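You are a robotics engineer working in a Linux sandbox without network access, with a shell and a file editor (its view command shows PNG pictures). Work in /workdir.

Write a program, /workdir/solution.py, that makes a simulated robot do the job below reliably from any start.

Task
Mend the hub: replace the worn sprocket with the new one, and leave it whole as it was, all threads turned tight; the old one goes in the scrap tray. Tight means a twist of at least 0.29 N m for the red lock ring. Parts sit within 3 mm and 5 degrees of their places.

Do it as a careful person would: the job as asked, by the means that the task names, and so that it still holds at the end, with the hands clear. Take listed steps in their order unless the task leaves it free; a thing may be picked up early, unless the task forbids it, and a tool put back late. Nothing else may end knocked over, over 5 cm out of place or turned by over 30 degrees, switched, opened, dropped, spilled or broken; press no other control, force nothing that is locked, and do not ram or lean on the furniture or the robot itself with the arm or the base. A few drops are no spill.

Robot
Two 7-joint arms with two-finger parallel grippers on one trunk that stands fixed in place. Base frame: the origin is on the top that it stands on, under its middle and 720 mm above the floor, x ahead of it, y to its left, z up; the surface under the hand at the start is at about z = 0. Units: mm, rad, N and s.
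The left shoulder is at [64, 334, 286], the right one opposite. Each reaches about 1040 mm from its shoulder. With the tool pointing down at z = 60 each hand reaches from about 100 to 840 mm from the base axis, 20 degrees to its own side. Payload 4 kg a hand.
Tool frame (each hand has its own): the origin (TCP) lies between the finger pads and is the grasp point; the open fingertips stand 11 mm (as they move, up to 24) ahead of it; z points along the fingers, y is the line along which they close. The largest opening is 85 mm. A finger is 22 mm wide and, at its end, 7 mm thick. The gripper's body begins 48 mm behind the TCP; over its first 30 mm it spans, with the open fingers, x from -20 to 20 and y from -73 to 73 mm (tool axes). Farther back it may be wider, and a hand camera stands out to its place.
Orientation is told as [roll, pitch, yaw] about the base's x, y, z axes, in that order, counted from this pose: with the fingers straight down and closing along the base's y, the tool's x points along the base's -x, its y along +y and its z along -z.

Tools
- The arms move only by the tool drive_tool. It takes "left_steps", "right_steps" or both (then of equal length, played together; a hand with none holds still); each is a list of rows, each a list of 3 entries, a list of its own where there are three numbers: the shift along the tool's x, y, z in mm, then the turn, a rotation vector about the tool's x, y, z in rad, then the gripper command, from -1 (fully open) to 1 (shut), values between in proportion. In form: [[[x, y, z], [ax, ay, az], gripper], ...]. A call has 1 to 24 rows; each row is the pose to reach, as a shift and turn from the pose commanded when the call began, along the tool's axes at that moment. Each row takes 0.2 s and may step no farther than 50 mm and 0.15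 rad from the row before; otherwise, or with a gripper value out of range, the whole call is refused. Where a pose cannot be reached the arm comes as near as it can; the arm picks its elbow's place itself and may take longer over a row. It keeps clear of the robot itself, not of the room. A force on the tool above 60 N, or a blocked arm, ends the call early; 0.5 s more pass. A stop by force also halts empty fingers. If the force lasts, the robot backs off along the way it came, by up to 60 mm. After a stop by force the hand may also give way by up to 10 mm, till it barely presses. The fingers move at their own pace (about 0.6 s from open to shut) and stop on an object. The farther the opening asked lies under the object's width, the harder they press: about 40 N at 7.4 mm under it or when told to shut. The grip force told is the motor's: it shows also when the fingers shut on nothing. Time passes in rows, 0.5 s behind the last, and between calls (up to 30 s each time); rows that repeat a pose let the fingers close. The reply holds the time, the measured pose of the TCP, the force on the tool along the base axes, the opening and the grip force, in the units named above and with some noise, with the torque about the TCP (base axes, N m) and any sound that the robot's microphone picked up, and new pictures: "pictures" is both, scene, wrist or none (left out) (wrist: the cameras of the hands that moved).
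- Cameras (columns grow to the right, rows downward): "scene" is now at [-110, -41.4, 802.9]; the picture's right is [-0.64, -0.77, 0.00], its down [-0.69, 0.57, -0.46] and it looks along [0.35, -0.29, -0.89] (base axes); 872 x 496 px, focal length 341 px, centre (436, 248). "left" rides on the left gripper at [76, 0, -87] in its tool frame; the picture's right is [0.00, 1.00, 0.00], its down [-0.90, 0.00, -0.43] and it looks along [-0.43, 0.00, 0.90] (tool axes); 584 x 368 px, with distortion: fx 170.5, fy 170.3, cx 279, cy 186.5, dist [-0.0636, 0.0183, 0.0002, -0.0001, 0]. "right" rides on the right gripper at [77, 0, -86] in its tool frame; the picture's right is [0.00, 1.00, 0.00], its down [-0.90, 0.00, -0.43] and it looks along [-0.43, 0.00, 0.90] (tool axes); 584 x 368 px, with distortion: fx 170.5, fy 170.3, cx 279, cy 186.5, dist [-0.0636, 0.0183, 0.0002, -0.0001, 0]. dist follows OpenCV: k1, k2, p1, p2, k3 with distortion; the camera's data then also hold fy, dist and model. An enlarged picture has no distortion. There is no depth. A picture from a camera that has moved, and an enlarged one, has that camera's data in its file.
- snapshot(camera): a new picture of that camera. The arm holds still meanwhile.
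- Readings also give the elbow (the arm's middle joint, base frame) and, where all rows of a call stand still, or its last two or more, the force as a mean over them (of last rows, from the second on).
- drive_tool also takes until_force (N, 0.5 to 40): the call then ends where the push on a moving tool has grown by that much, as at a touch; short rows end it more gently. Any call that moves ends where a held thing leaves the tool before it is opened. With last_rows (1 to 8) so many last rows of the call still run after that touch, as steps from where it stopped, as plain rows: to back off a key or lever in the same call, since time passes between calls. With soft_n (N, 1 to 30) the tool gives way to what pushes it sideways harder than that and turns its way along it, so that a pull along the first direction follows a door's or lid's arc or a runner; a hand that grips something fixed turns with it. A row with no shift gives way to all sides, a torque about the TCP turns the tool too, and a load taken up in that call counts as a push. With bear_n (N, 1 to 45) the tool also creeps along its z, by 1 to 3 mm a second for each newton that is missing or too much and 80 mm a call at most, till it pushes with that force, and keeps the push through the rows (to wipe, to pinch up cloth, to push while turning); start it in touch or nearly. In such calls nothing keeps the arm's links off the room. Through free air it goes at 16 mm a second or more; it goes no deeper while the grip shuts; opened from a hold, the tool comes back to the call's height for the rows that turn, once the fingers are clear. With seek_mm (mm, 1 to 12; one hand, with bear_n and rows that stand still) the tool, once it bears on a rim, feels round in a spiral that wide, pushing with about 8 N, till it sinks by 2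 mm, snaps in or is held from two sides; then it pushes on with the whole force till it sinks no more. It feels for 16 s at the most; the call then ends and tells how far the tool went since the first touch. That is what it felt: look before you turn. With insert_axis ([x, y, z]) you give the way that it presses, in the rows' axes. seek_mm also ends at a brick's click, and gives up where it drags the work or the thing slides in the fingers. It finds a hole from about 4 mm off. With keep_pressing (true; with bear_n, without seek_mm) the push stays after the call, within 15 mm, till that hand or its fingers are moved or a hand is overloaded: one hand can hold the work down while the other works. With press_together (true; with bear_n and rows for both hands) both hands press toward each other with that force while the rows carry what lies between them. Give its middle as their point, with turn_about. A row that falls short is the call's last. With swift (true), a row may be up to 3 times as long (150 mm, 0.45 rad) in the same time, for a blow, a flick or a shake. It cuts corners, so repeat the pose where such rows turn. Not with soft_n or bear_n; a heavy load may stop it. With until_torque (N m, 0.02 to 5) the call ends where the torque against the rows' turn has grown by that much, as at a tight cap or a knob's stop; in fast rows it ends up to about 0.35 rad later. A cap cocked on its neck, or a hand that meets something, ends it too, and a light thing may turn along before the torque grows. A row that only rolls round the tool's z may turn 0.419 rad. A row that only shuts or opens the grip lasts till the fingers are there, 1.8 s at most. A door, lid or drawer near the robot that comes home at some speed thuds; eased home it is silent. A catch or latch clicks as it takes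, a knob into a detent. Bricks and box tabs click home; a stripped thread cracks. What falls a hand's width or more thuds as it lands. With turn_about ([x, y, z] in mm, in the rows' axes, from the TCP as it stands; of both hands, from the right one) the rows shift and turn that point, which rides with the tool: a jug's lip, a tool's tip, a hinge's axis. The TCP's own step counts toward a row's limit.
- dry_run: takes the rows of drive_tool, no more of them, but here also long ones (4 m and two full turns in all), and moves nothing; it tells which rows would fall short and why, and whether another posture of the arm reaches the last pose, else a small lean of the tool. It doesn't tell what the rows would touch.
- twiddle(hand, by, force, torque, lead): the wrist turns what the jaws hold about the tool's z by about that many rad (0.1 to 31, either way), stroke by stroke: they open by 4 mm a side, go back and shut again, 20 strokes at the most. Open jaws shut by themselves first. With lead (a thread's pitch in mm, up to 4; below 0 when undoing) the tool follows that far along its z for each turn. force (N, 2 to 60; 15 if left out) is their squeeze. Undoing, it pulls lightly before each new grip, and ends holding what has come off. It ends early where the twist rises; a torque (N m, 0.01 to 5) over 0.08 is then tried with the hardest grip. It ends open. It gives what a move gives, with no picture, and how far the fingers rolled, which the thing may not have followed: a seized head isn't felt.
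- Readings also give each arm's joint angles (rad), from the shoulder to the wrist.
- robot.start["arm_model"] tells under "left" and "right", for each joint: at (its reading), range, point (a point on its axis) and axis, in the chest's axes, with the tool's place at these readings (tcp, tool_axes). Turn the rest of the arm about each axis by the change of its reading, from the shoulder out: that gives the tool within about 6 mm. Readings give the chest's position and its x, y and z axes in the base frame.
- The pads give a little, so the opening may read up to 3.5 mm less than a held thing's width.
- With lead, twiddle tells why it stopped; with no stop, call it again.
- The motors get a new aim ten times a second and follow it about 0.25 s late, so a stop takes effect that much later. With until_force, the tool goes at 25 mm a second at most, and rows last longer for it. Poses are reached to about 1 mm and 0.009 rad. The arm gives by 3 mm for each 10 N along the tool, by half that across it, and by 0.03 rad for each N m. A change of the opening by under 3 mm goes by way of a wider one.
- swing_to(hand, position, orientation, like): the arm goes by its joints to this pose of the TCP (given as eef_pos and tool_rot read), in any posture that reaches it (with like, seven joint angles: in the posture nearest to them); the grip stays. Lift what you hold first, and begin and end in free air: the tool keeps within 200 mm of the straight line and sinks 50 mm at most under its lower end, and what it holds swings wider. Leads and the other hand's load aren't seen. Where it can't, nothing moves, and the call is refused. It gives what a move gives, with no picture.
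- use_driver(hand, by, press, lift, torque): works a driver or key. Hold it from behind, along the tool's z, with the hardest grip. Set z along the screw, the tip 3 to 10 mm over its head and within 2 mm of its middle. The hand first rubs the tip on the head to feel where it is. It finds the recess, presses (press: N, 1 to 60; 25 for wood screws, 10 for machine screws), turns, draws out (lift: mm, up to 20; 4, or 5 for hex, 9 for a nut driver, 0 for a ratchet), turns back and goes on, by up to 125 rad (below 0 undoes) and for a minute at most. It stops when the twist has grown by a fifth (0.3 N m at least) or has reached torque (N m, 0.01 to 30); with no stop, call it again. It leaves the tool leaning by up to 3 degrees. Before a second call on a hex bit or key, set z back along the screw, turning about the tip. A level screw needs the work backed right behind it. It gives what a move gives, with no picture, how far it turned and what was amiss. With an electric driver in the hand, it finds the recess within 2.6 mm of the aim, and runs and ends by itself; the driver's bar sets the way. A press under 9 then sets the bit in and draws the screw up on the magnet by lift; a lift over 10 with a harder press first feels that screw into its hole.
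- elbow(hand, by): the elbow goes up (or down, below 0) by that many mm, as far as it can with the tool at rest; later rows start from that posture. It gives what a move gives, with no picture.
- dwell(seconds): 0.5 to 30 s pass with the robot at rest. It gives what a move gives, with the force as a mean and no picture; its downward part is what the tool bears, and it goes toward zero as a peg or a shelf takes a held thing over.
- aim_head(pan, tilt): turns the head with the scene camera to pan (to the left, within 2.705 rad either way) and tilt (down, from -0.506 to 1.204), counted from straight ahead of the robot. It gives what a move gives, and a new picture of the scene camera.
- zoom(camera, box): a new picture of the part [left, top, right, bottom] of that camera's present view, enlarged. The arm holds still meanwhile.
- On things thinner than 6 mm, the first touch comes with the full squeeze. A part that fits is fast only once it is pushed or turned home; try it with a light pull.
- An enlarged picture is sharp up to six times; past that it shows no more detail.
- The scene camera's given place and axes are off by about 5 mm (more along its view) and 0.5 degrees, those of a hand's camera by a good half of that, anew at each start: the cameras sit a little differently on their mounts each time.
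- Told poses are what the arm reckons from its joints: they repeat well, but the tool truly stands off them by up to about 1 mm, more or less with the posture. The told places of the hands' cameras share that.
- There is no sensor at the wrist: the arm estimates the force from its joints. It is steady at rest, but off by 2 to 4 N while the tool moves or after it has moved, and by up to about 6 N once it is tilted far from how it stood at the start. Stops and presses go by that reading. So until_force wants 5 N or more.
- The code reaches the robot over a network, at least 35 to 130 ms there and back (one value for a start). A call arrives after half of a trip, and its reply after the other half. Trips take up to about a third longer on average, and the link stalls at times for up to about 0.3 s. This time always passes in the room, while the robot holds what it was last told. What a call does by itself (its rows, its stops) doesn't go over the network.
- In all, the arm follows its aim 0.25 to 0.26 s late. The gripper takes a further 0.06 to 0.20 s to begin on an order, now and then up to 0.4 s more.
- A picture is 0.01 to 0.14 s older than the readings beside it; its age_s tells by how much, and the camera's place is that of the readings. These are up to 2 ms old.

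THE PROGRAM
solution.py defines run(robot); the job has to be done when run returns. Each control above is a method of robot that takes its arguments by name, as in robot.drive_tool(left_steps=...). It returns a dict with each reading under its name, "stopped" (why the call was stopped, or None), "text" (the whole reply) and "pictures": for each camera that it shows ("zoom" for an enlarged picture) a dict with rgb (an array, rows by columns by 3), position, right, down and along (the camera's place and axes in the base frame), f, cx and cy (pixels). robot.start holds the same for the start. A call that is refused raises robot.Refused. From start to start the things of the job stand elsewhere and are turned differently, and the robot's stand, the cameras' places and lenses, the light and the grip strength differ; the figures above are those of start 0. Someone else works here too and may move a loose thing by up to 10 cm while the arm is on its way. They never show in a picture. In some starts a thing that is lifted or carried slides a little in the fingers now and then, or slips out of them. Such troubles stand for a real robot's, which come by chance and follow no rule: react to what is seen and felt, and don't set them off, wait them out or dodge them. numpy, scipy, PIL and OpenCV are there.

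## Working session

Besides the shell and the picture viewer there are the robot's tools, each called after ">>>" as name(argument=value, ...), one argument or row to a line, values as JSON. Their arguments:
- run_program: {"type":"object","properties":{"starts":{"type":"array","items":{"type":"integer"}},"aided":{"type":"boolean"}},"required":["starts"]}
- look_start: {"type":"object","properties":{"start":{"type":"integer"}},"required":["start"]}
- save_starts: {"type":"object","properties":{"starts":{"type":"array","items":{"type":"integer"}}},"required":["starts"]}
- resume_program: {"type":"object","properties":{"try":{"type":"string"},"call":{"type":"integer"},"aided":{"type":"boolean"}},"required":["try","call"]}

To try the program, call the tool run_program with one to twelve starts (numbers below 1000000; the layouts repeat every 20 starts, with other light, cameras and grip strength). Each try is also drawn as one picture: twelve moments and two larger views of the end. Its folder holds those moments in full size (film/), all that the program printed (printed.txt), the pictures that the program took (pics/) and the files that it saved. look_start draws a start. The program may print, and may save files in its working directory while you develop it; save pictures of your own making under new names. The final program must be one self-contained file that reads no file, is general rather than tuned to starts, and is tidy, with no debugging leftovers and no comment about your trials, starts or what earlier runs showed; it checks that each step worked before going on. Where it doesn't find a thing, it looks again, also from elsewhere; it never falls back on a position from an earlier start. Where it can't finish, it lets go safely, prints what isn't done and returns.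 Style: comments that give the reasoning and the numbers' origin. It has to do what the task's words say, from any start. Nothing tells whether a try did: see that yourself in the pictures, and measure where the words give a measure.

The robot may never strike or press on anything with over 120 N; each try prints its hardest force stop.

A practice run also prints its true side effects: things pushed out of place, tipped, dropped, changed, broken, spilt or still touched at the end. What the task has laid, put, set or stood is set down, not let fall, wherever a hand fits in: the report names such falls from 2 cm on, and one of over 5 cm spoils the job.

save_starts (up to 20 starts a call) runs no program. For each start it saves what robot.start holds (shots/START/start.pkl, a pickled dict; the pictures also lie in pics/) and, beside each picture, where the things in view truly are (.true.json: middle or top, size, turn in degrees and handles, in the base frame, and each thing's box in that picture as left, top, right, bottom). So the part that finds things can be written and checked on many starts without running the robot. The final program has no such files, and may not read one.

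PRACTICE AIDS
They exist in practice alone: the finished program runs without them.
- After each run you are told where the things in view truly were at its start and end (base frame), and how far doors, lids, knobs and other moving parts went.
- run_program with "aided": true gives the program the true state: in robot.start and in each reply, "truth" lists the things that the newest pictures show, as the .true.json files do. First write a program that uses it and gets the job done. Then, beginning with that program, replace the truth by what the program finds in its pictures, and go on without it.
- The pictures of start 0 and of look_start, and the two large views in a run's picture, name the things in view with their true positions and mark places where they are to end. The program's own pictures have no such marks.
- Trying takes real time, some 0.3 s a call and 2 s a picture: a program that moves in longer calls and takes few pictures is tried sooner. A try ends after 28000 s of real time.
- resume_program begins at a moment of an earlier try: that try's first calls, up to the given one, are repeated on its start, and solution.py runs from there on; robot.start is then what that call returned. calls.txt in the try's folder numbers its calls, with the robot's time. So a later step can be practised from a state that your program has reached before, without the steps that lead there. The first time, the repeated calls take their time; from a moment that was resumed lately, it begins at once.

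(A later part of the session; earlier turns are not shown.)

```bash
cd /workdir; grep -v "^   #[0-9]* \(zoom\|snap\)" runs/012_start21/log.txt | head -230 | cut -c1-210
```

```text
   #1 4.6 drive 20 l [317.2, 364.7, 480.2] [0.0, -0.004, -0.002] F [1.1, -0.6, 0.1] Tz -0.03 w 85.0 0.1 [ 0.26 -0.12  0.32  1.41  0.04  1.84 -3.06]  
STEP find the parts
measure scene chain guard [606.2 148.4  71. ] yaw -0.3 tilt [0. 0.] share 0.41 ERR [ 6.2  8.4 -0.5] yaw -0.3 true tilt 0
measure scene new sprocket [798.6 260.6  23. ] yaw 22.0 tilt [0. 0.] share 0.79 ERR [ 9.6 10.6  0. ] yaw 0.0 true tilt 0
measure scene scrap tray [371.7 119.3  25. ] yaw -0.1 tilt [0. 0.] share 0.50 
travel 49.2 [606.2  148.43 201.  ] 2 [ 0.32  0.71  0.    1.16  0.    1.27 -2.41]
   #8 9.5 swing 0 l [605.7, 148.3, 200.6] [-0.002, 0.005, -1.054] F [-0.2, -0.3, 1.0] Tz -0.09 w 85.0 0.1 [ 0.34  0.72  0.03  1.15 -0.02  1.28 -2.39]  
   #9 10.3 drive 1 l [606.5, 148.6, 201.8] [0.004, -0.009, -1.054] F [-0.4, -0.2, -0.2] Tz -0.03 w 85.0 0.1   
measure left chain guard [604.  137.4  65.2] yaw -0.2 tilt [-0.2 -0.2] share 0.72 ERR [ 4.  -2.6 -6.3] yaw -0.2 true tilt 0
   #12 12.7 drive 5 l [606.2, 148.9, 201.8] [0.005, 0.007, -3.058] F [-0.2, -0.6, 1.0] Tz -0.03 w 85.0 0.0   
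   #14 15.4 drive 5 l [606.1, 148.1, 201.1] [-0.005, 0.002, 1.225] F [-0.7, -1.0, 1.4] Tz -0.04 w 85.0 0.1   
calibrate left [np.float64(0.72), np.float64(0.71), np.float64(0.71)] [-1.69 -0.56 -6.6  -0.06 -0.15 -0.01] [600.4 139.1  71. ] yaw -0.2 tilt [0. 0.] ERR [ 0.4 -0.9 -0.5] yaw -0.2 true tilt 0
STEP bring the lock ring to the bench
travel 48.7 [600.45 139.08 260.  ] 2 [0.34 0.74 0.   1.24 0.   1.16 2.28]
   #16 16.8 drive 2 l [606.4, 149.2, 272.4] [-0.005, 0.002, 1.23] F [-0.9, -1.0, 0.0] Tz -0.08 w 85.0 0.2   
   #17 19.4 swing 0 l [564.7, 118.0, 212.1] [0.185, 0.014, 0.735] F [0.6, -0.8, 0.2] Tz -0.07 w 85.0 0.1 [ 0.12  0.89 -0.78  1.    0.58  1.63  1.65]  
   #18 22.1 swing 0 l [600.2, 139.0, 260.4] [0.0, 0.002, 0.517] F [-1.6, -0.4, -0.1] Tz -0.03 w 85.0 0.1 [ 0.32  0.67 -0.03  1.04  0.02  1.43  2.28]  
   #19 23.2 drive 3 l [601.2, 138.7, 159.5] [0.002, -0.004, 0.527] F [-1.9, -0.3, 1.4] Tz -0.08 w 85.0 0.0   
   #20 24.6 drive 2 l [600.7, 139.8, 159.5] [0.002, -0.004, 0.527] F [-1.4, -0.4, 0.7] Tz -0.02 w 66.3 0.1   
   #21 25.6 drive 1 l [600.1, 138.7, 133.6] [-0.001, 0.005, 0.519] F [-0.8, -0.3, 1.0] Tz -0.08 w 66.3 0.1   
measure left chain guard [600.8 138.6  71.3] yaw -0.2 tilt [-0.  -0.1] share 0.66 ERR [ 0.8 -1.4 -0.2] yaw -0.2 true tilt 0
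   #23 26.8 drive 2 l [601.8, 138.1, 110.8] [-0.002, -0.003, 0.516] F [-0.1, -0.3, 1.1] Tz -0.1 w 66.3 0.1   
   #24 27.6 drive 1 l [600.5, 138.9, 109.4] [-0.003, -0.003, 0.525] F [-0.3, -0.7, 1.8] Tz 0.01 w 66.3 0.1   
   #25 28.4 drive 1 l [600.3, 139.1, 110.5] [0.0, 0.005, 0.518] F [-0.5, -0.5, 0.5] Tz -0.09 w 66.3 0.1   
   #26 30.0 drive 5 l [601.1, 138.3, 94.0] [0.007, -0.005, 0.517] F [-0.5, -1.0, 0.1] Tz -0.02 w 66.3 0.0   
   #27 30.8 drive 1 l [601.2, 138.2, 94.0] [-0.002, -0.002, 0.527] F [-1.0, -1.2, -0.2] Tz -0.06 w 66.3 0.0   
   #28 31.6 drive 1 l [601.1, 139.3, 94.4] [0.002, 0.007, 0.517] F [-0.9, -1.7, -0.2] Tz 0.05 w 66.3 0.1   
   #29 32.4 drive 1 l [600.3, 138.1, 93.0] [-0.002, -0.004, 0.516] F [0.6, -0.9, 0.2] Tz -0.06 w 66.3 0.0   
   #30 34.1 drive 2 l [600.0, 139.0, 93.4] [0.004, -0.002, 0.524] F [-1.4, 2.0, 0.9] Tz 0.0 w 56.2 29.1   
width lock ring 56.2
   #31 38.6 drive 11 l [600.5, 140.1, 94.3] [0.005, 0.003, -1.353] F [-1.5, 4.0, -0.4] Tz -0.06 w 56.2 29.9 [ 0.87  1.07  1.16  1.35 -0.97  1.33 -1.49]  
   #32 40.7 drive 2 l [600.5, 140.0, 94.3] [0.006, 0.005, -1.348] F [-0.8, -0.5, 0.9] Tz -0.04 w 65.9 0.0   
   #33 45.0 drive 12 l [600.7, 138.6, 94.3] [-0.005, -0.002, 0.503] F [-0.8, -0.5, 1.3] Tz -0.02 w 65.9 0.1 [-0.15  1.11 -1.13  1.3   0.99  1.31  1.67]  
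   #34 45.8 drive 1 l [600.9, 138.2, 95.6] [0.004, -0.002, 0.524] F [0.4, -0.3, 1.4] Tz -0.16 w 65.9 0.1   
   #35 46.6 drive 1 l [600.9, 139.3, 94.5] [-0.005, 0.002, 0.521] F [-0.5, -0.6, 1.3] Tz -0.01 w 65.9 0.1   
   #36 47.4 drive 1 l [600.9, 138.3, 95.5] [0.004, -0.002, 0.522] F [-1.3, 0.2, 1.1] Tz -0.11 w 65.9 0.1   
   #37 49.1 drive 2 l [600.3, 139.2, 95.6] [0.007, -0.002, 0.524] F [-2.4, 2.8, 3.9] Tz -0.04 w 54.2 29.9   
width lock ring 54.2
   #38 53.1 drive 11 l [600.7, 139.5, 96.9] [0.002, 0.004, -1.358] F [-2.3, 3.3, 1.8] Tz -0.1 w 54.2 28.7 [ 0.86  1.05  1.13  1.34 -0.94  1.32 -1.5 ]  
   #39 54.7 drive 2 l [600.8, 139.3, 96.9] [0.002, 0.005, -1.354] F [0.4, 0.3, 1.4] Tz 0.09 w 66.3 0.0   
   #40 58.9 drive 12 l [601.4, 138.7, 97.0] [0.0, -0.002, 0.502] F [-1.3, -0.6, 1.0] Tz 0.02 w 66.3 0.1 [-0.12  1.07 -1.05  1.29  0.92  1.28  1.71]  
   #41 59.7 drive 1 l [599.5, 138.5, 94.9] [0.001, -0.002, 0.529] F [-0.1, -0.5, 1.8] Tz 0.05 w 66.3 0.1   
   #42 60.5 drive 1 l [601.1, 138.3, 96.5] [0.002, 0.007, 0.52] F [-0.1, -0.3, 0.0] Tz -0.03 w 66.3 0.1   
   #43 61.3 drive 1 l [600.8, 138.5, 95.6] [0.0, -0.005, 0.522] F [-0.6, -0.4, 0.6] Tz 0.03 w 66.3 0.1   
   #44 63.2 drive 2 l [600.8, 139.4, 96.1] [0.004, -0.004, 0.524] F [-1.4, 1.9, 2.3] Tz 0.01 w 56.2 30.2   
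width lock ring 56.2
   #45 67.3 drive 11 l [600.6, 139.3, 97.4] [0.006, 0.002, -1.356] F [-2.3, 2.2, 0.5] Tz -0.08 w 56.2 29.9 [ 0.83  1.01  1.04  1.34 -0.87  1.26 -1.54]  
   #46 69.3 drive 2 l [600.6, 139.2, 97.4] [0.005, 0.002, -1.353] F [-0.6, -1.9, 0.8] Tz -0.14 w 65.9 0.0   
   #47 73.7 drive 12 l [601.4, 139.0, 97.4] [-0.003, -0.003, 0.508] F [-0.6, -0.8, 0.3] Tz -0.04 w 65.9 0.2 [-0.15  1.13 -1.16  1.29  1.02  1.34  1.66]  
   #48 74.5 drive 1 l [600.7, 138.3, 97.1] [0.006, -0.005, 0.523] F [-0.5, -1.4, -0.6] Tz -0.07 w 65.9 0.1   
   #49 75.9 drive 2 l [600.8, 139.5, 97.9] [0.007, 0.002, 0.525] F [-2.1, 1.1, 2.1] Tz -0.13 w 55.4 30.0   
width lock ring 55.4
   #50 80.1 drive 11 l [600.7, 139.1, 98.9] [0.004, 0.004, -1.351] F [-4.5, 2.0, 1.4] Tz -0.07 w 55.4 29.0 [ 0.82  0.99  1.    1.34 -0.84  1.25 -1.57]  
   #51 82.1 drive 2 l [600.8, 139.0, 98.9] [0.003, 0.003, -1.349] F [-1.1, -0.9, 0.5] Tz -0.04 w 66.3 0.1   
   #52 86.3 drive 12 l [600.9, 138.6, 98.2] [0.002, 0.0, 0.508] F [-1.1, -0.3, 0.2] Tz -0.06 w 66.3 0.0 [-0.12  1.08 -1.06  1.28  0.93  1.29  1.7 ]  
   #53 87.1 drive 1 l [600.6, 138.2, 97.9] [0.004, 0.002, 0.52] F [-1.0, -1.0, 0.4] Tz -0.09 w 66.3 0.0   
   #54 87.9 drive 1 l [601.3, 138.9, 97.8] [-0.005, -0.003, 0.527] F [-1.3, -0.9, -0.1] Tz -0.16 w 66.3 0.1   
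   #55 88.9 drive 1 l [600.4, 138.7, 98.1] [0.002, 0.0, 0.52] F [-0.6, -0.8, 1.5] Tz -0.13 w 66.3 0.1   
   #56 90.6 drive 2 l [600.2, 139.2, 98.8] [0.005, 0.0, 0.522] F [-1.1, -1.0, 1.4] Tz -0.07 w 55.8 29.8   
width lock ring 55.8
   #57 94.7 drive 11 l [600.4, 140.0, 100.0] [0.004, 0.002, -1.356] F [1.3, 2.7, 1.1] Tz -0.02 w 55.4 29.5 [ 0.87  1.06  1.17  1.34 -0.97  1.34 -1.49]  
   #58 96.1 drive 2 l [600.5, 138.8, 100.2] [0.003, 0.001, -1.365] F [-0.1, -1.1, 0.8] Tz 0.02 w 66.3 0.0   
   #59 100.1 drive 11 l [600.1, 139.2, 100.4] [-0.002, -0.002, 0.52] F [-0.3, -1.0, 1.7] Tz -0.03 w 66.3 0.1 [-0.13  1.07 -1.06  1.29  0.92  1.29  1.69]  
   #60 100.9 drive 1 l [600.9, 138.1, 99.0] [0.0, -0.002, 0.523] F [-0.9, -1.1, 1.7] Tz -0.09 w 66.3 0.2   
   #61 101.7 drive 1 l [600.8, 138.4, 99.1] [0.001, 0.007, 0.515] F [-1.3, -1.3, 1.9] Tz -0.01 w 66.3 0.1   
   #62 103.6 drive 2 l [600.5, 139.4, 99.1] [0.007, 0.004, 0.515] F [-3.3, 0.7, 2.7] Tz -0.16 w 55.8 30.2   
width lock ring 55.8
   #63 107.7 drive 11 l [600.8, 139.2, 100.4] [-0.003, 0.004, -1.356] F [-2.4, 1.9, -0.5] Tz -0.03 w 55.8 29.5 [ 0.86  1.07  1.17  1.33 -0.97  1.35 -1.49]  
   #64 109.1 drive 4 l [600.6, 138.4, 106.7] [-0.004, 0.0, -1.361] F [0.1, -1.2, -0.9] Tz -0.07 w 55.8 30.2   
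way bench [514.2 330.6  16. ] yaw 0.0 tilt [0. 0.] 0.525172175455868
   #66 110.5 drive 3 l [601.0, 138.5, 121.7] [-0.004, 0.0, -1.363] F [-1.8, -0.4, -2.1] Tz -0.1 w 55.8 29.6   
load lock ring [601.  137.  113.9] yaw -0.1 tilt [ 0.6 -0.2] share 0.62 slid [ 0.16 -2.16 -0.42  0.24  0.59  0.  ] ERR [ 0.9 -2.  -1.1] yaw 0.0 true tilt 1
   #68 113.8 drive 13 l [514.4, 332.3, 64.5] [0.003, -0.002, -1.363] F [0.0, -2.2, -0.2] Tz -0.05 w 55.8 28.9 [ 0.67  0.95  1.15  1.84 -1.    1.08 -0.89]  
load lock ring [514.4 331.1  57. ] yaw -0.1 tilt [ 0.2 -0.6] share 0.57 slid [-0.03  0.26  0.35  0.41  0.05  0.  ] ERR [ 0.4 -0.8  0. ] yaw 0.0 true tilt 1
   #70 114.8 drive 1 l [514.4, 331.8, 53.5] [0.004, -0.016, -1.363] F [-1.1, -0.1, 1.3] Tz -0.04 w 55.8 29.4   
   #71 118.2 drive 14 l [514.3, 332.7, 23.0] [0.007, -0.012, -1.362] F [-1.9, -1.6, 6.7] Tz -0.08 w 55.8 29.9 [ 0.63  1.    1.07  1.87 -1.09  1.   -0.83]  
down [514.4 331.4  15.5] yaw -0.1 tilt [-0.1 -0.1] over goal -0.5
   #72 119.8 drive 2 l [514.2, 332.9, 23.0] [0.005, -0.012, -1.361] F [-0.7, -1.1, 2.2] Tz -0.14 w 65.9 0.1   
   #73 121.0 drive 3 l [514.5, 332.0, 35.8] [0.007, -0.012, -1.362] F [-1.3, -1.1, -0.9] Tz -0.11 w 65.9 0.1   
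   #74 122.0 drive 2 l [513.7, 331.9, 80.5] [0.007, -0.012, -1.362] F [-0.3, -0.7, -0.9] Tz -0.06 w 65.9 0.1   
measure left lock ring [514.2 331.3  14.9] yaw -0.0 tilt [-0.1  0.1] share 0.70 ERR [ 1.2 -0.8 -1.1] yaw 0.0 true tilt 0
STEP bring the chain guard to the bench
take chain guard left [586.6 163.6  84.9] yaw -60.2 tilt [ 14.2 -24.9] 0.0 1
travel 48.7 [586.58 163.6  260.  ] 2 [ 0.07  0.56  0.    1.77 -0.76  0.65  1.56]
   #76 124.2 drive 5 l [514.3, 332.9, 251.3] [0.007, -0.012, -1.362] F [-0.6, -0.9, -0.7] Tz -0.13 w 65.5 0.0   
   #77 132.0 swing 0 l [586.3, 163.5, 259.6] [-0.002, 0.524, 2.091] F [-1.0, 0.2, 1.2] Tz -0.06 w 65.9 0.0 [ 0.08  0.42  0.01  1.63 -0.58  0.88  1.31]  
   #78 133.2 drive 3 l [586.9, 163.5, 160.2] [0.002, 0.522, 2.091] F [-1.7, -1.6, 1.8] Tz 0.11 w 65.9 0.0   
   #79 134.6 drive 2 l [586.7, 163.7, 159.9] [0.002, 0.522, 2.091] F [-1.8, -2.1, 1.7] Tz 0.1 w 82.7 0.1   
measure left chain guard [601.  139.2  71.4] yaw -0.2 tilt [-0.1 -0.1] share 0.81 ERR [ 1.  -0.7 -0.1] yaw -0.2 true tilt 0
   #81 135.8 drive 2 l [586.4, 163.9, 115.5] [0.002, 0.522, 2.091] F [-1.4, -1.9, 2.4] Tz 0.04 w 82.7 0.0   
measure left chain guard [601.3 139.   71.3] yaw -0.2 tilt [-0.  -0.3] share 0.81 ERR [ 1.3 -1.  -0.2] yaw -0.2 true tilt 0
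   #83 137.0 drive 2 l [586.8, 163.9, 91.5] [0.003, 0.522, 2.091] F [-1.9, -1.1, 2.7] Tz 0.18 w 82.7 0.0   
   #84 137.8 drive 1 l [588.0, 164.2, 92.3] [-0.007, 0.523, 2.087] F [-2.3, -1.8, 1.9] Tz 0.12 w 82.7 0.0   
   #85 138.6 drive 1 l [586.6, 164.5, 92.4] [0.001, 0.529, 2.091] F [-1.4, -1.5, 1.9] Tz 0.07 w 82.7 0.0   
   #86 139.9 drive 3 l [586.8, 163.9, 84.2] [0.0, 0.522, 2.089] F [-1.0, -2.3, 3.0] Tz 0.07 w 82.7 0.0   
   #87 141.8 drive 2 l [587.4, 163.8, 86.7] [-0.003, 0.522, 2.089] F [-2.6, -1.7, 5.3] Tz 0.12 w 72.2 30.1   
width chain guard 72.2
way bench [834.2  -9.4   9. ] yaw 20.0 tilt [0. 0.] 0.773049146340625
   #89 144.2 drive 8 l [586.9, 163.3, 120.4] [0.004, 0.52, 2.091] F [-1.1, -1.9, -1.0] Tz 0.15 w 72.2 29.5   
load chain guard [601.3 138.5 105.3] yaw -0.3 tilt [ 0.4 -0. ] share 0.79 slid [0.61 0.01 0.64 0.11 0.01 0.01] ERR [ 1.2 -0.4  0.8] yaw -0.3 true tilt 0
   #91 149.7 drive 23 l [812.4, 9.8, 65.0] [-0.007, 0.531, 2.442] F [-2.2, -0.8, 1.3] Tz 0.1 w 72.2 29.4 [ 0.43  1.14  0.27  0.86 -0.63  0.72  0.71]  
load chain guard [834.   -8.9  50.6] yaw 20.0 tilt [-0.4 -0. ] share 0.84 slid [-0.86 -0.25  0.41  0.11  0.05 -0.1 ] ERR [ 1.  -0.9  1.1] yaw 0.0 true tilt 0
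   #93 150.6 drive 1 l [813.2, 9.1, 54.4] [0.002, 0.525, 2.445] F [-1.0, -1.2, 0.6] Tz 0.13 w 72.2 29.8   
   #94 151.5 drive 1 l [812.8, 9.8, 52.8] [0.002, 0.524, 2.445] F [-1.0, -2.2, 1.1] Tz 0.09 w 72.2 29.2   
   #95 152.3 drive 1 l [812.1, 8.7, 53.9] [-0.007, 0.529, 2.442] F [-0.5, -1.8, 0.5] Tz 0.11 w 72.2 29.7   
   #96 155.7 drive 14 l [813.2, 9.0, 25.0] [-0.002, 0.525, 2.444] F [-3.1, -1.3, 6.6] Tz 0.1 w 72.2 29.0 [ 0.43  1.21  0.27  0.86 -0.68  0.67  0.75]  
down [834.7  -9.7  10.4] yaw 20.0 tilt [ 0. -0.] over goal 1.4
   #97 157.3 drive 2 l [813.1, 9.3, 24.8] [-0.004, 0.525, 2.444] F [-1.7, -1.1, 2.2] Tz 0.17 w 83.1 0.1   
   #98 158.6 drive 3 l [813.0, 9.5, 35.7] [-0.004, 0.525, 2.442] F [-1.4, -1.5, 0.4] Tz -0.02 w 83.1 0.1   
   #99 159.6 drive 2 l [813.1, 9.5, 80.0] [-0.003, 0.524, 2.442] F [-1.0, -2.8, 1.0] Tz 0.16 w 83.1 0.1   
measure left chain guard [834.8  -8.7  10. ] yaw 20.0 tilt [ 0.  -0.2] share 0.83 ERR [ 0.8 -0.7  0.5] yaw -0.0 true tilt 0
STEP bring the worn sprocket to the tray
take worn sprocket left [586.7 115.4  76.9] yaw 59.8 tilt [14.4 24.8] 0.0 1
travel 48.7 [586.69 115.43 260.  ] 2 [ 0.66  0.78  0.    1.31  0.56  1.19 -1.96]
   #101 161.4 drive 5 l [813.1, 9.8, 256.4] [-0.003, 0.524, 2.443] F [-0.6, -1.6, 0.9] Tz 0.02 w 83.1 0.0   
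   #102 168.8 swing 0 l [586.6, 115.6, 259.9] [0.002, 0.522, -2.1] F [1.4, 0.0, 0.1] Tz 0.08 w 83.1 0.1 [ 0.68  0.68  0.04  1.16  0.5   1.39 -1.8 ]  
   #103 170.0 drive 3 l [585.8, 115.3, 159.5] [-0.002, 0.523, -2.1] F [-0.8, -0.7, 1.4] Tz -0.07 w 83.1 0.1   
   #104 171.0 drive 2 l [586.3, 115.6, 160.1] [-0.002, 0.523, -2.1] F [0.4, -0.4, 0.6] Tz -0.02 w 79.2 0.1   
measure left worn sprocket [600.7 139.2  63.2] yaw -0.4 tilt [-0.2  1.8] share 0.93 ERR [ 0.7 -0.9  1.2] yaw -0.4 true tilt 0
   #106 172.2 drive 2 l [587.4, 115.8, 107.0] [-0.002, 0.525, -2.1] F [0.4, 0.6, 2.0] Tz -0.09 w 79.2 0.1   
measure left worn sprocket [601.1 138.9  62.3] yaw -0.4 tilt [0.1 0. ] share 0.79 ERR [ 1.1 -1.1  0.3] yaw -0.4 true tilt 0
   #108 173.4 drive 2 l [587.3, 115.7, 83.3] [-0.003, 0.523, -2.1] F [-0.6, 0.2, 1.8] Tz -0.07 w 79.2 0.2   
   #109 174.3 drive 1 l [586.9, 114.2, 83.7] [0.005, 0.527, -2.096] F [-0.2, 0.0, 0.3] Tz -0.06 w 79.2 0.0   
   #110 175.1 drive 1 l [587.2, 115.5, 84.4] [-0.002, 0.522, -2.099] F [0.3, 0.0, 0.5] Tz -0.09 w 79.2 0.1   
   #111 176.3 drive 3 l [587.8, 115.3, 77.5] [-0.002, 0.523, -2.109] F [-0.6, 0.5, 0.8] Tz -0.09 w 79.2 0.1   
   #112 177.7 drive 2 l [587.7, 116.2, 78.8] [0.004, 0.527, -2.098] F [-1.0, 1.3, 4.2] Tz 0.18 w 67.9 29.7   
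width worn sprocket 67.9
way tray [365.9 109.9   8. ] yaw 0.0 tilt [0. 0.] 0.0010053537448276861
   #114 180.0 drive 8 l [587.3, 116.1, 117.0] [0.004, 0.525, -2.101] F [0.3, -0.3, -1.6] Tz -0.14 w 67.9 30.0   
load worn sprocket [600.4 138.4 100.4] yaw -0.5 tilt [0.2 0.2] share 0.80 slid [-0.34 -0.41  0.29 -0.08  0.1   0.06] ERR [ 0.4 -0.6  0.4] yaw -0.5 true tilt 0
   #116 183.3 drive 13 l [353.2, 88.1, 61.7] [0.002, 0.525, -2.1] F [1.2, -0.3, -0.3] Tz 0.08 w 67.9 29.5 [ 1.08  0.72  0.05  1.91  0.56  0.88 -2.53]  
load worn sprocket [366.2 110.5  46.1] yaw -0.4 tilt [1.2 1.8] share 0.72 slid [-0.06  0.1   1.   -1.68  0.94 -0.  ] ERR [ 0.1 -0.5  1.1] yaw -0.4 true tilt 0
measure left scrap tray [368.  106.4  25. ] yaw 0.1 tilt [0. 0.] share 0.50 ERR [-2.  -3.6 -0.5] yaw 0.1 true tilt 0
   #119 184.5 drive 1 l [354.3, 83.5, 48.2] [0.003, 0.569, -2.088] F [0.4, 0.3, 0.1] Tz 0.12 w 67.9 29.5   
   #120 185.3 drive 1 l [355.5, 82.5, 48.9] [0.01, 0.56, -2.093] F [-0.6, -0.3, -0.3] Tz -0.05 w 67.9 29.9   
   #121 186.1 drive 1 l [355.2, 83.8, 48.6] [0.003, 0.566, -2.087] F [-0.1, -1.4, -0.3] Tz 0.0 w 67.9 29.0   
   #122 189.3 drive 12 l [354.6, 83.1, 24.5] [0.002, 0.559, -2.096] F [0.0, 0.7, 0.6] Tz -0.04 w 67.9 28.8 [ 1.12  0.82  0.08  1.88  0.58  0.83 -2.58] stopped in row 12 (left hand): the force on the tool change
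down [367.8 106.    9.8] yaw -0.1 tilt [0.2 0.1] over goal 1.8
   #123 190.5 drive 2 l [354.5, 83.2, 24.4] [0.002, 0.559, -2.096] F [0.2, 0.2, 0.2] Tz -0.01 w 79.6 0.0   
   #124 191.9 drive 4 l [354.3, 83.8, 39.9] [0.002, 0.559, -2.096] F [0.4, 0.1, -0.5] Tz 0.01 w 79.6 0.1   
   #125 192.9 drive 2 l [354.0, 84.0, 85.2] [0.004, 0.557, -2.096] F [0.2, -0.1, -0.9] Tz -0.02 w 79.6 0.0   
measure left worn sprocket [367.7 106.3  10. ] yaw -0.2 tilt [-1.1  2. ] share 0.92 ERR [ 0.7 -0.7  2. ] yaw -0.2 true tilt 0
STEP bring the new sprocket to the hub
take new sprocket left [771.3 268.   37.9] yaw -38.0 tilt [ 22.6 -17.6] 0.0 1
travel 44.2 [771.28 268.04 160.  ] 3 [-0.06  0.83  0.    1.21 -0.5   0.76  1.03]
   #127 194.1 drive 2 l [354.0, 83.0, 159.2] [0.005, 0.555, -2.096] F [0.0, 0.3, -0.5] Tz -0.17 w 79.6 0.1   
   #128 197.0 swing 0 l [312.9, 366.9, 481.0] [-0.002, -0.009, 0.004] F [0.7, -1.3, 1.1] Tz 0.01 w 79.6 0.1 [ 0.25 -0.13  0.32  1.42  0.04  1.84 -3.06]  
   #129 209.5 swing 0 l [770.8, 268.1, 160.1] [0.009, 0.526, 2.487] F [-1.0, -1.7, 2.5] Tz 0.03 w 79.6 0.0 [-0.07  0.83 -0.02  1.21 -0.49  0.76  1.02]  
   #130 210.3 drive 1 l [771.8, 268.2, 160.0] [-0.007, 0.523, 2.471] F [-1.6, -1.2, 2.1] Tz 0.24 w 79.6 0.1   
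   #131 211.3 drive 2 l [771.9, 268.3, 160.1] [-0.005, 0.523, 2.472] F [-1.7, -1.1, 2.1] Tz 0.22 w 79.6 0.0   
measure left new sprocket [790.4 249.5  25.7] yaw 22.1 tilt [ 0.3 -0.3] share 1.00 ERR [ 1.4 -0.5  2.7] yaw 0.1 true tilt 0
   #133 212.9 drive 4 l [768.5, 266.8, 67.5] [-0.005, 0.524, 2.48] F [-1.3, -1.6, 2.0] Tz 0.1 w 79.6 0.0   
measure left new sprocket [790.5 249.4  25.6] yaw 22.1 tilt [-1.2  0.9] share 0.89 ERR [ 1.5 -0.7  2.6] yaw 0.1 true tilt 0
   #135 214.4 drive 2 l [768.7, 265.7, 45.8] [0.002, 0.517, 2.482] F [-0.7, -1.4, 2.3] Tz 0.13 w 79.6 0.0   
   #136 215.2 drive 1 l [769.5, 266.1, 44.1] [0.002, 0.529, 2.482] F [-1.0, -2.1, 1.2] Tz 0.12 w 79.6 0.0   
   #137 216.0 drive 1 l [768.6, 266.2, 45.4] [-0.005, 0.522, 2.478] F [-1.3, -1.8, 0.9] Tz 0.06 w 79.6 0.0   
   #138 217.2 drive 3 l [769.5, 266.2, 37.1] [0.002, 0.527, 2.484] F [-0.8, -1.1, 2.8] Tz 0.15 w 79.6 0.0   
   #139 218.9 drive 2 l [769.5, 266.2, 40.1] [0.0, 0.527, 2.484] F [1.4, -2.2, 4.1] Tz 0.01 w 67.9 29.4   
width new sprocket 67.9
way hub [600.4 139.1  62. ] yaw -0.2 tilt [0. 0.] 0.07257269231171051
   #141 220.6 drive 5 l [769.2, 266.2, 59.1] [0.002, 0.525, 2.477] F [-1.6, -2.0, -0.6] Tz 0.18 w 67.9 30.0   
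load new sprocket [790.  249.5  42.7] yaw 21.4 tilt [-0.  -0.3] share 0.69 slid [ 0.05  0.38  0.78  0.24 -0.3  -0.25] ERR [ 1.  -0.4  0.7] yaw -0.6 true tilt 0
   #143 224.0 drive 13 l [587.2, 161.7, 118.1] [0.005, 0.525, 2.107] F [0.3, -1.2, 1.0] Tz 0.04 w 67.9 29.8 [-0.16  0.66 -0.35  1.8  -0.52  0.44  1.39]  
load new sprocket [600.5 138.3 101.1] yaw 0.1 tilt [ 0.1 -0.2] share 0.81 slid [ 0.03 -0.34 -0.67 -0.03  0.12 -0.02] ERR [ 1.5 -0.7  0.1] yaw 0.1 true tilt 0
aim axle [0.93 0.2 ] share 1.00
   #146 225.1 drive 1 l [587.8, 162.3, 107.4] [0.01, 0.532, 2.1] F [-0.1, -1.3, 2.2] Tz 0.02 w 67.9 29.6   
   #147 225.9 drive 1 l [588.7, 164.0, 108.2] [0.007, 0.524, 2.106] F [-0.2, -2.1, 0.0] Tz 0.16 w 67.9 29.4   
   #148 226.7 drive 1 l [587.7, 162.3, 107.9] [0.0, 0.534, 2.103] F [0.7, -1.8, 0.2] Tz -0.04 w 67.9 29.6   
   #149 229.9 drive 13 l [588.5, 162.2, 78.8] [0.004, 0.529, 2.096] F [-2.8, -1.4, 5.6] Tz 0.18 w 67.9 29.7 [-0.19  0.76 -0.39  1.82 -0.52  0.35  1.46]  
down [601.6 138.6  61.9] yaw -0.5 tilt [-0.1 -0. ] over goal -0.1
   #150 231.9 drive 2 l [588.5, 162.3, 78.8] [0.004, 0.529, 2.096] F [-0.7, -2.1, 1.4] Tz 0.08 w 79.6 0.1   
   #151 233.3 drive 4 l [588.5, 162.8, 91.2] [0.004, 0.529, 2.094] F [-1.0, -1.3, 0.1] Tz 0.08 w 79.6 0.0   
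   #152 234.3 drive 2 l [588.2, 162.5, 136.6] [0.004, 0.529, 2.096] F [-0.4, -1.3, 0.6] Tz 0.11 w 79.6 0.0   
measure left new sprocket [601.7 139.   62.4] yaw -0.5 tilt [-0.1 -0.2] share 0.87 ERR [ 1.7 -1.   0.4] yaw -0.5 true tilt 0
STEP bring the chain guard to the hub
take chain guard left [812.8   9.8  22.9] yaw -40.1 tilt [ 21.9 -18.4] 0.0 1
travel 49.2 [812.84   9.82 160.  ] 2 [ 0.33  1.05  0.    0.74 -0.24  0.87  0.47]
   #154 235.3 drive 1 l [588.8, 162.1, 162.9] [0.002, 0.529, 2.094] F [-1.1, -2.0, 0.4] Tz -0.06 w 79.6 0.0   
   #155 238.7 swing 0 l [812.9, 10.1, 159.3] [0.002, 0.522, 2.44] F [-1.8, -1.8, 1.0] Tz 0.09 w 79.6 0.1 [ 0.33  1.05  0.    0.74 -0.24  0.88  0.48]  
   #156 239.4 drive 1 l [812.4, 9.6, 160.8] [0.002, 0.524, 2.449] F [-1.7, -2.0, 1.1] Tz 0.22 w 79.6 0.0   
   #157 240.4 drive 2 l [812.4, 9.2, 160.8] [-0.002, 0.526, 2.447] F [-1.6, -1.5, 1.4] Tz 0.05 w 83.5 0.0   
measure left chain guard [834.9  -8.5   9.8] yaw 20.0 tilt [-0.  -0.2] share 0.90 ERR [ 0.9 -0.5  0.3] yaw -0.0 true tilt 0
   #159 242.0 drive 4 l [813.7, 11.0, 52.7] [-0.002, 0.527, 2.437] F [-1.4, -1.6, 2.2] Tz 0.1 w 83.5 0.1   
measure left chain guard [834.8  -8.4   9.6] yaw 20.0 tilt [ 0.  -0.1] share 0.81 ERR [ 0.8 -0.4  0.1] yaw -0.0 true tilt 0
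   #161 243.2 drive 2 l [811.9, 9.6, 29.6] [0.007, 0.518, 2.45] F [-1.1, -1.2, 3.1] Tz 0.1 w 83.5 0.2   
   #162 244.0 drive 1 l [813.4, 10.6, 30.8] [-0.002, 0.526, 2.436] F [-2.3, -1.6, 1.5] Tz 0.14 w 83.5 0.1   
   #163 244.8 drive 1 l [812.4, 9.2, 29.2] [-0.002, 0.523, 2.445] F [-1.1, -1.1, 1.6] Tz 0.13 w 83.5 0.1   
   #164 245.9 drive 2 l [813.2, 10.7, 22.6] [-0.002, 0.523, 2.445] F [-1.2, -1.4, 2.5] Tz 0.24 w 83.5 0.0   
   #165 247.7 drive 2 l [813.2, 10.5, 24.7] [0.003, 0.525, 2.447] F [-1.2, -1.3, 3.6] Tz 0.11 w 72.2 29.8   
width chain guard 72.2
way hub [600.4 139.1  71. ] yaw -0.2 tilt [0. 0.] 0.052696765510780195
   #167 249.9 drive 8 l [812.7, 10.8, 63.7] [0.002, 0.525, 2.447] F [-0.4, -0.8, -1.5] Tz -0.03 w 72.2 29.9   
load chain guard [834.6  -7.5  48.4] yaw 19.9 tilt [-0.2 -0.2] share 0.83 slid [ 0.4   0.51  0.45  0.12 -0.25 -0.11] ERR [ 1.6 -1.5  0.9] yaw -0.1 true tilt 0
   #169 255.3 drive 23 l [586.9, 163.4, 122.3] [0.007, 0.518, 2.098] F [-0.6, -1.4, 1.7] Tz 0.05 w 72.2 28.9 [-0.26  0.69 -0.51  1.78 -0.24  0.43  1.16]  
load chain guard [600.7 138.9 107. ] yaw -0.3 tilt [ 0.4 -0.4] share 0.83 slid [-0.37  0.1   0.13  0.03  0.24 -0.01] ERR [ 1.6 -1.1  0.5] yaw -0.3 true tilt 0
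aim axle [ 0.81 -0.04] share 1.00
   #172 256.3 drive 1 l [588.0, 164.4, 111.1] [0.002, 0.529, 2.096] F [-1.0, -1.6, 2.0] Tz 0.12 w 72.2 29.6   
   #173 257.1 drive 1 l [586.6, 164.0, 110.7] [0.002, 0.529, 2.096] F [-1.1, -1.3, 1.4] Tz 0.1 w 72.2 29.3   
   #174 257.9 drive 1 l [588.1, 162.9, 111.7] [0.011, 0.525, 2.1] F [-0.7, -1.5, 1.1] Tz 0.11 w 72.2 29.6   
   #175 261.2 drive 12 l [587.6, 163.7, 86.4] [0.004, 0.525, 2.096] F [-1.4, -1.3, 3.1] Tz 0.25 w 72.2 29.2 [-0.28  0.77 -0.53  1.82 -0.23  0.33  1.19] stopped in row 12 (left hand): the force on the tool chang
down [601.4 139.1  71.3] yaw -0.3 tilt [ 0.  -0.1] over goal 0.3
   #176 262.4 drive 2 l [587.6, 163.7, 86.4] [0.004, 0.525, 2.096] F [-1.1, -1.5, 2.4] Tz 0.18 w 83.1 0.0   
   #177 263.8 drive 4 l [587.1, 163.9, 101.3] [0.004, 0.525, 2.096] F [-1.8, -2.9, 0.4] Tz 0.18 w 83.1 0.1   
   #178 264.8 drive 2 l [586.9, 164.0, 146.7] [0.002, 0.525, 2.096] F [-1.1, -1.4, 1.5] Tz 0.06 w 83.1 0.0   
measure left chain guard [601.3 139.2  71.1] yaw -0.4 tilt [-0.  -0.2] share 0.80 ERR [ 1.3 -0.8 -0.4] yaw -0.4 true tilt 0
STEP screw the lock ring on tight
take lock ring left [514.  331.7  23. ] yaw -150.0 tilt [0. 0.] 0.0 1
travel 49.2 [514.02 331.65 160.  ] 2 [-0.    0.5   0.    1.71  0.    0.94  2.62]
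   #180 265.8 drive 1 l [587.1, 164.1, 164.3] [0.004, 0.525, 2.096] F [-1.5, -1.6, 1.0] Tz 0.14 w 83.1 0.1   
   #181 270.9 swing 0 l [513.9, 331.9, 160.1] [-0.005, -0.002, 0.522] F [-0.4, -2.2, 0.8] Tz -0.08 w 83.1 0.0 [-0.04  0.5  -0.04  1.71  0.02  0.93  2.61]  
   #182 271.7 drive 1 l [514.1, 331.7, 160.0] [0.007, 0.004, 0.524] F [0.1, -1.7, 0.9] Tz -0.17 w 83.1 0.1   
   #183 273.1 drive 2 l [514.1, 331.7, 159.9] [0.007, 0.004, 0.524] F [-0.2, -1.4, 1.1] Tz -0.15 w 66.3 0.0   
measure left lock ring [515.1 332.3  12.7] yaw -0.2 tilt [-3.3 -2.3] share 0.51 ERR [ 2.6  0.7 -3.3] yaw 0.0 true tilt 0
   #185 274.6 drive 4 l [514.7, 331.2, 49.7] [0.007, -0.068, 0.524] F [-0.9, -0.8, 0.9] Tz -0.03 w 66.3 0.0   
measure left lock ring [515.  331.8  15. ] yaw -0.1 tilt [-0.1 -0.3] share 0.65 ERR [ 2.  -0.1 -1. ] yaw 0.0 true tilt 0
   #187 275.7 drive 2 l [515.1, 331.2, 37.2] [-0.005, -0.008, 0.524] F [-1.2, -0.8, 1.7] Tz -0.06 w 66.3 0.1   
   #188 276.5 drive 1 l [514.3, 332.4, 36.1] [0.0, 0.007, 0.515] F [-0.8, -1.8, 1.0] Tz -0.09 w 66.3 0.0   
   #189 277.3 drive 1 l [514.5, 331.3, 37.8] [0.005, -0.005, 0.524] F [-0.3, -1.2, 0.7] Tz 0.01 w 66.3 0.1   
   #190 278.9 drive 5 l [514.6, 331.2, 22.9] [-0.003, -0.002, 0.523] F [-1.4, -1.7, 1.8] Tz 0.0 w 66.3 0.1   
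   #191 280.8 drive 2 l [514.6, 331.3, 23.1] [-0.005, -0.002, 0.523] F [-1.5, -1.6, 1.8] Tz 0.0 w 54.2 29.7   
width lock ring 54.2
way hub [600.4 139.1  93. ] yaw -0.2 tilt [0. 0.] 0.00011657280509631551
   #193 283.1 drive 8 l [514.6, 331.7, 63.3] [-0.003, 0.004, 0.524] F [-0.8, -0.8, -1.6] Tz -0.11 w 54.2 29.4   
load lock ring [515.3 330.9  55.8] yaw -0.1 tilt [ 0.3 -0.3] share 0.52 slid [ 0.85 -0.99 -0.4   0.32 -0.07 -0.  ] ERR [ 1.2 -1.1 -0.2] yaw 0.0 true tilt 0
   #195 286.6 drive 13 l [599.1, 139.3, 121.1] [-0.009, -0.004, 0.515] F [-0.6, 0.3, -0.9] Tz -0.15 w 54.2 29.9 [ 0.31  0.78 -0.04  1.31  0.03  1.05  2.27]  
load lock ring [599.9 139.  113.7] yaw -0.6 tilt [-0.5 -0.2] share 0.58 slid [ 0.04  0.54  0.13  0.04 -0.17 -0.  ] ERR [ 2.  -1.  -0.3] yaw 0.0 true tilt 0
aim chain guard [ 0.45 -0.33] share 0.63
   #198 287.6 drive 1 l [600.0, 138.7, 110.2] [-0.01, 0.009, 0.525] F [-0.4, 0.6, 0.8] Tz -0.02 w 54.2 30.0   
   #199 288.4 drive 1 l [600.1, 139.0, 110.6] [-0.01, 0.01, 0.525] F [-0.7, 0.5, 0.6] Tz 0.01 w 54.2 29.1   
   #200 290.2 drive 6 l [600.6, 139.5, 99.9] [-0.005, -0.002, 0.525] F [-2.8, -0.2, 6.1] Tz 0.06 w 54.2 30.2   
```

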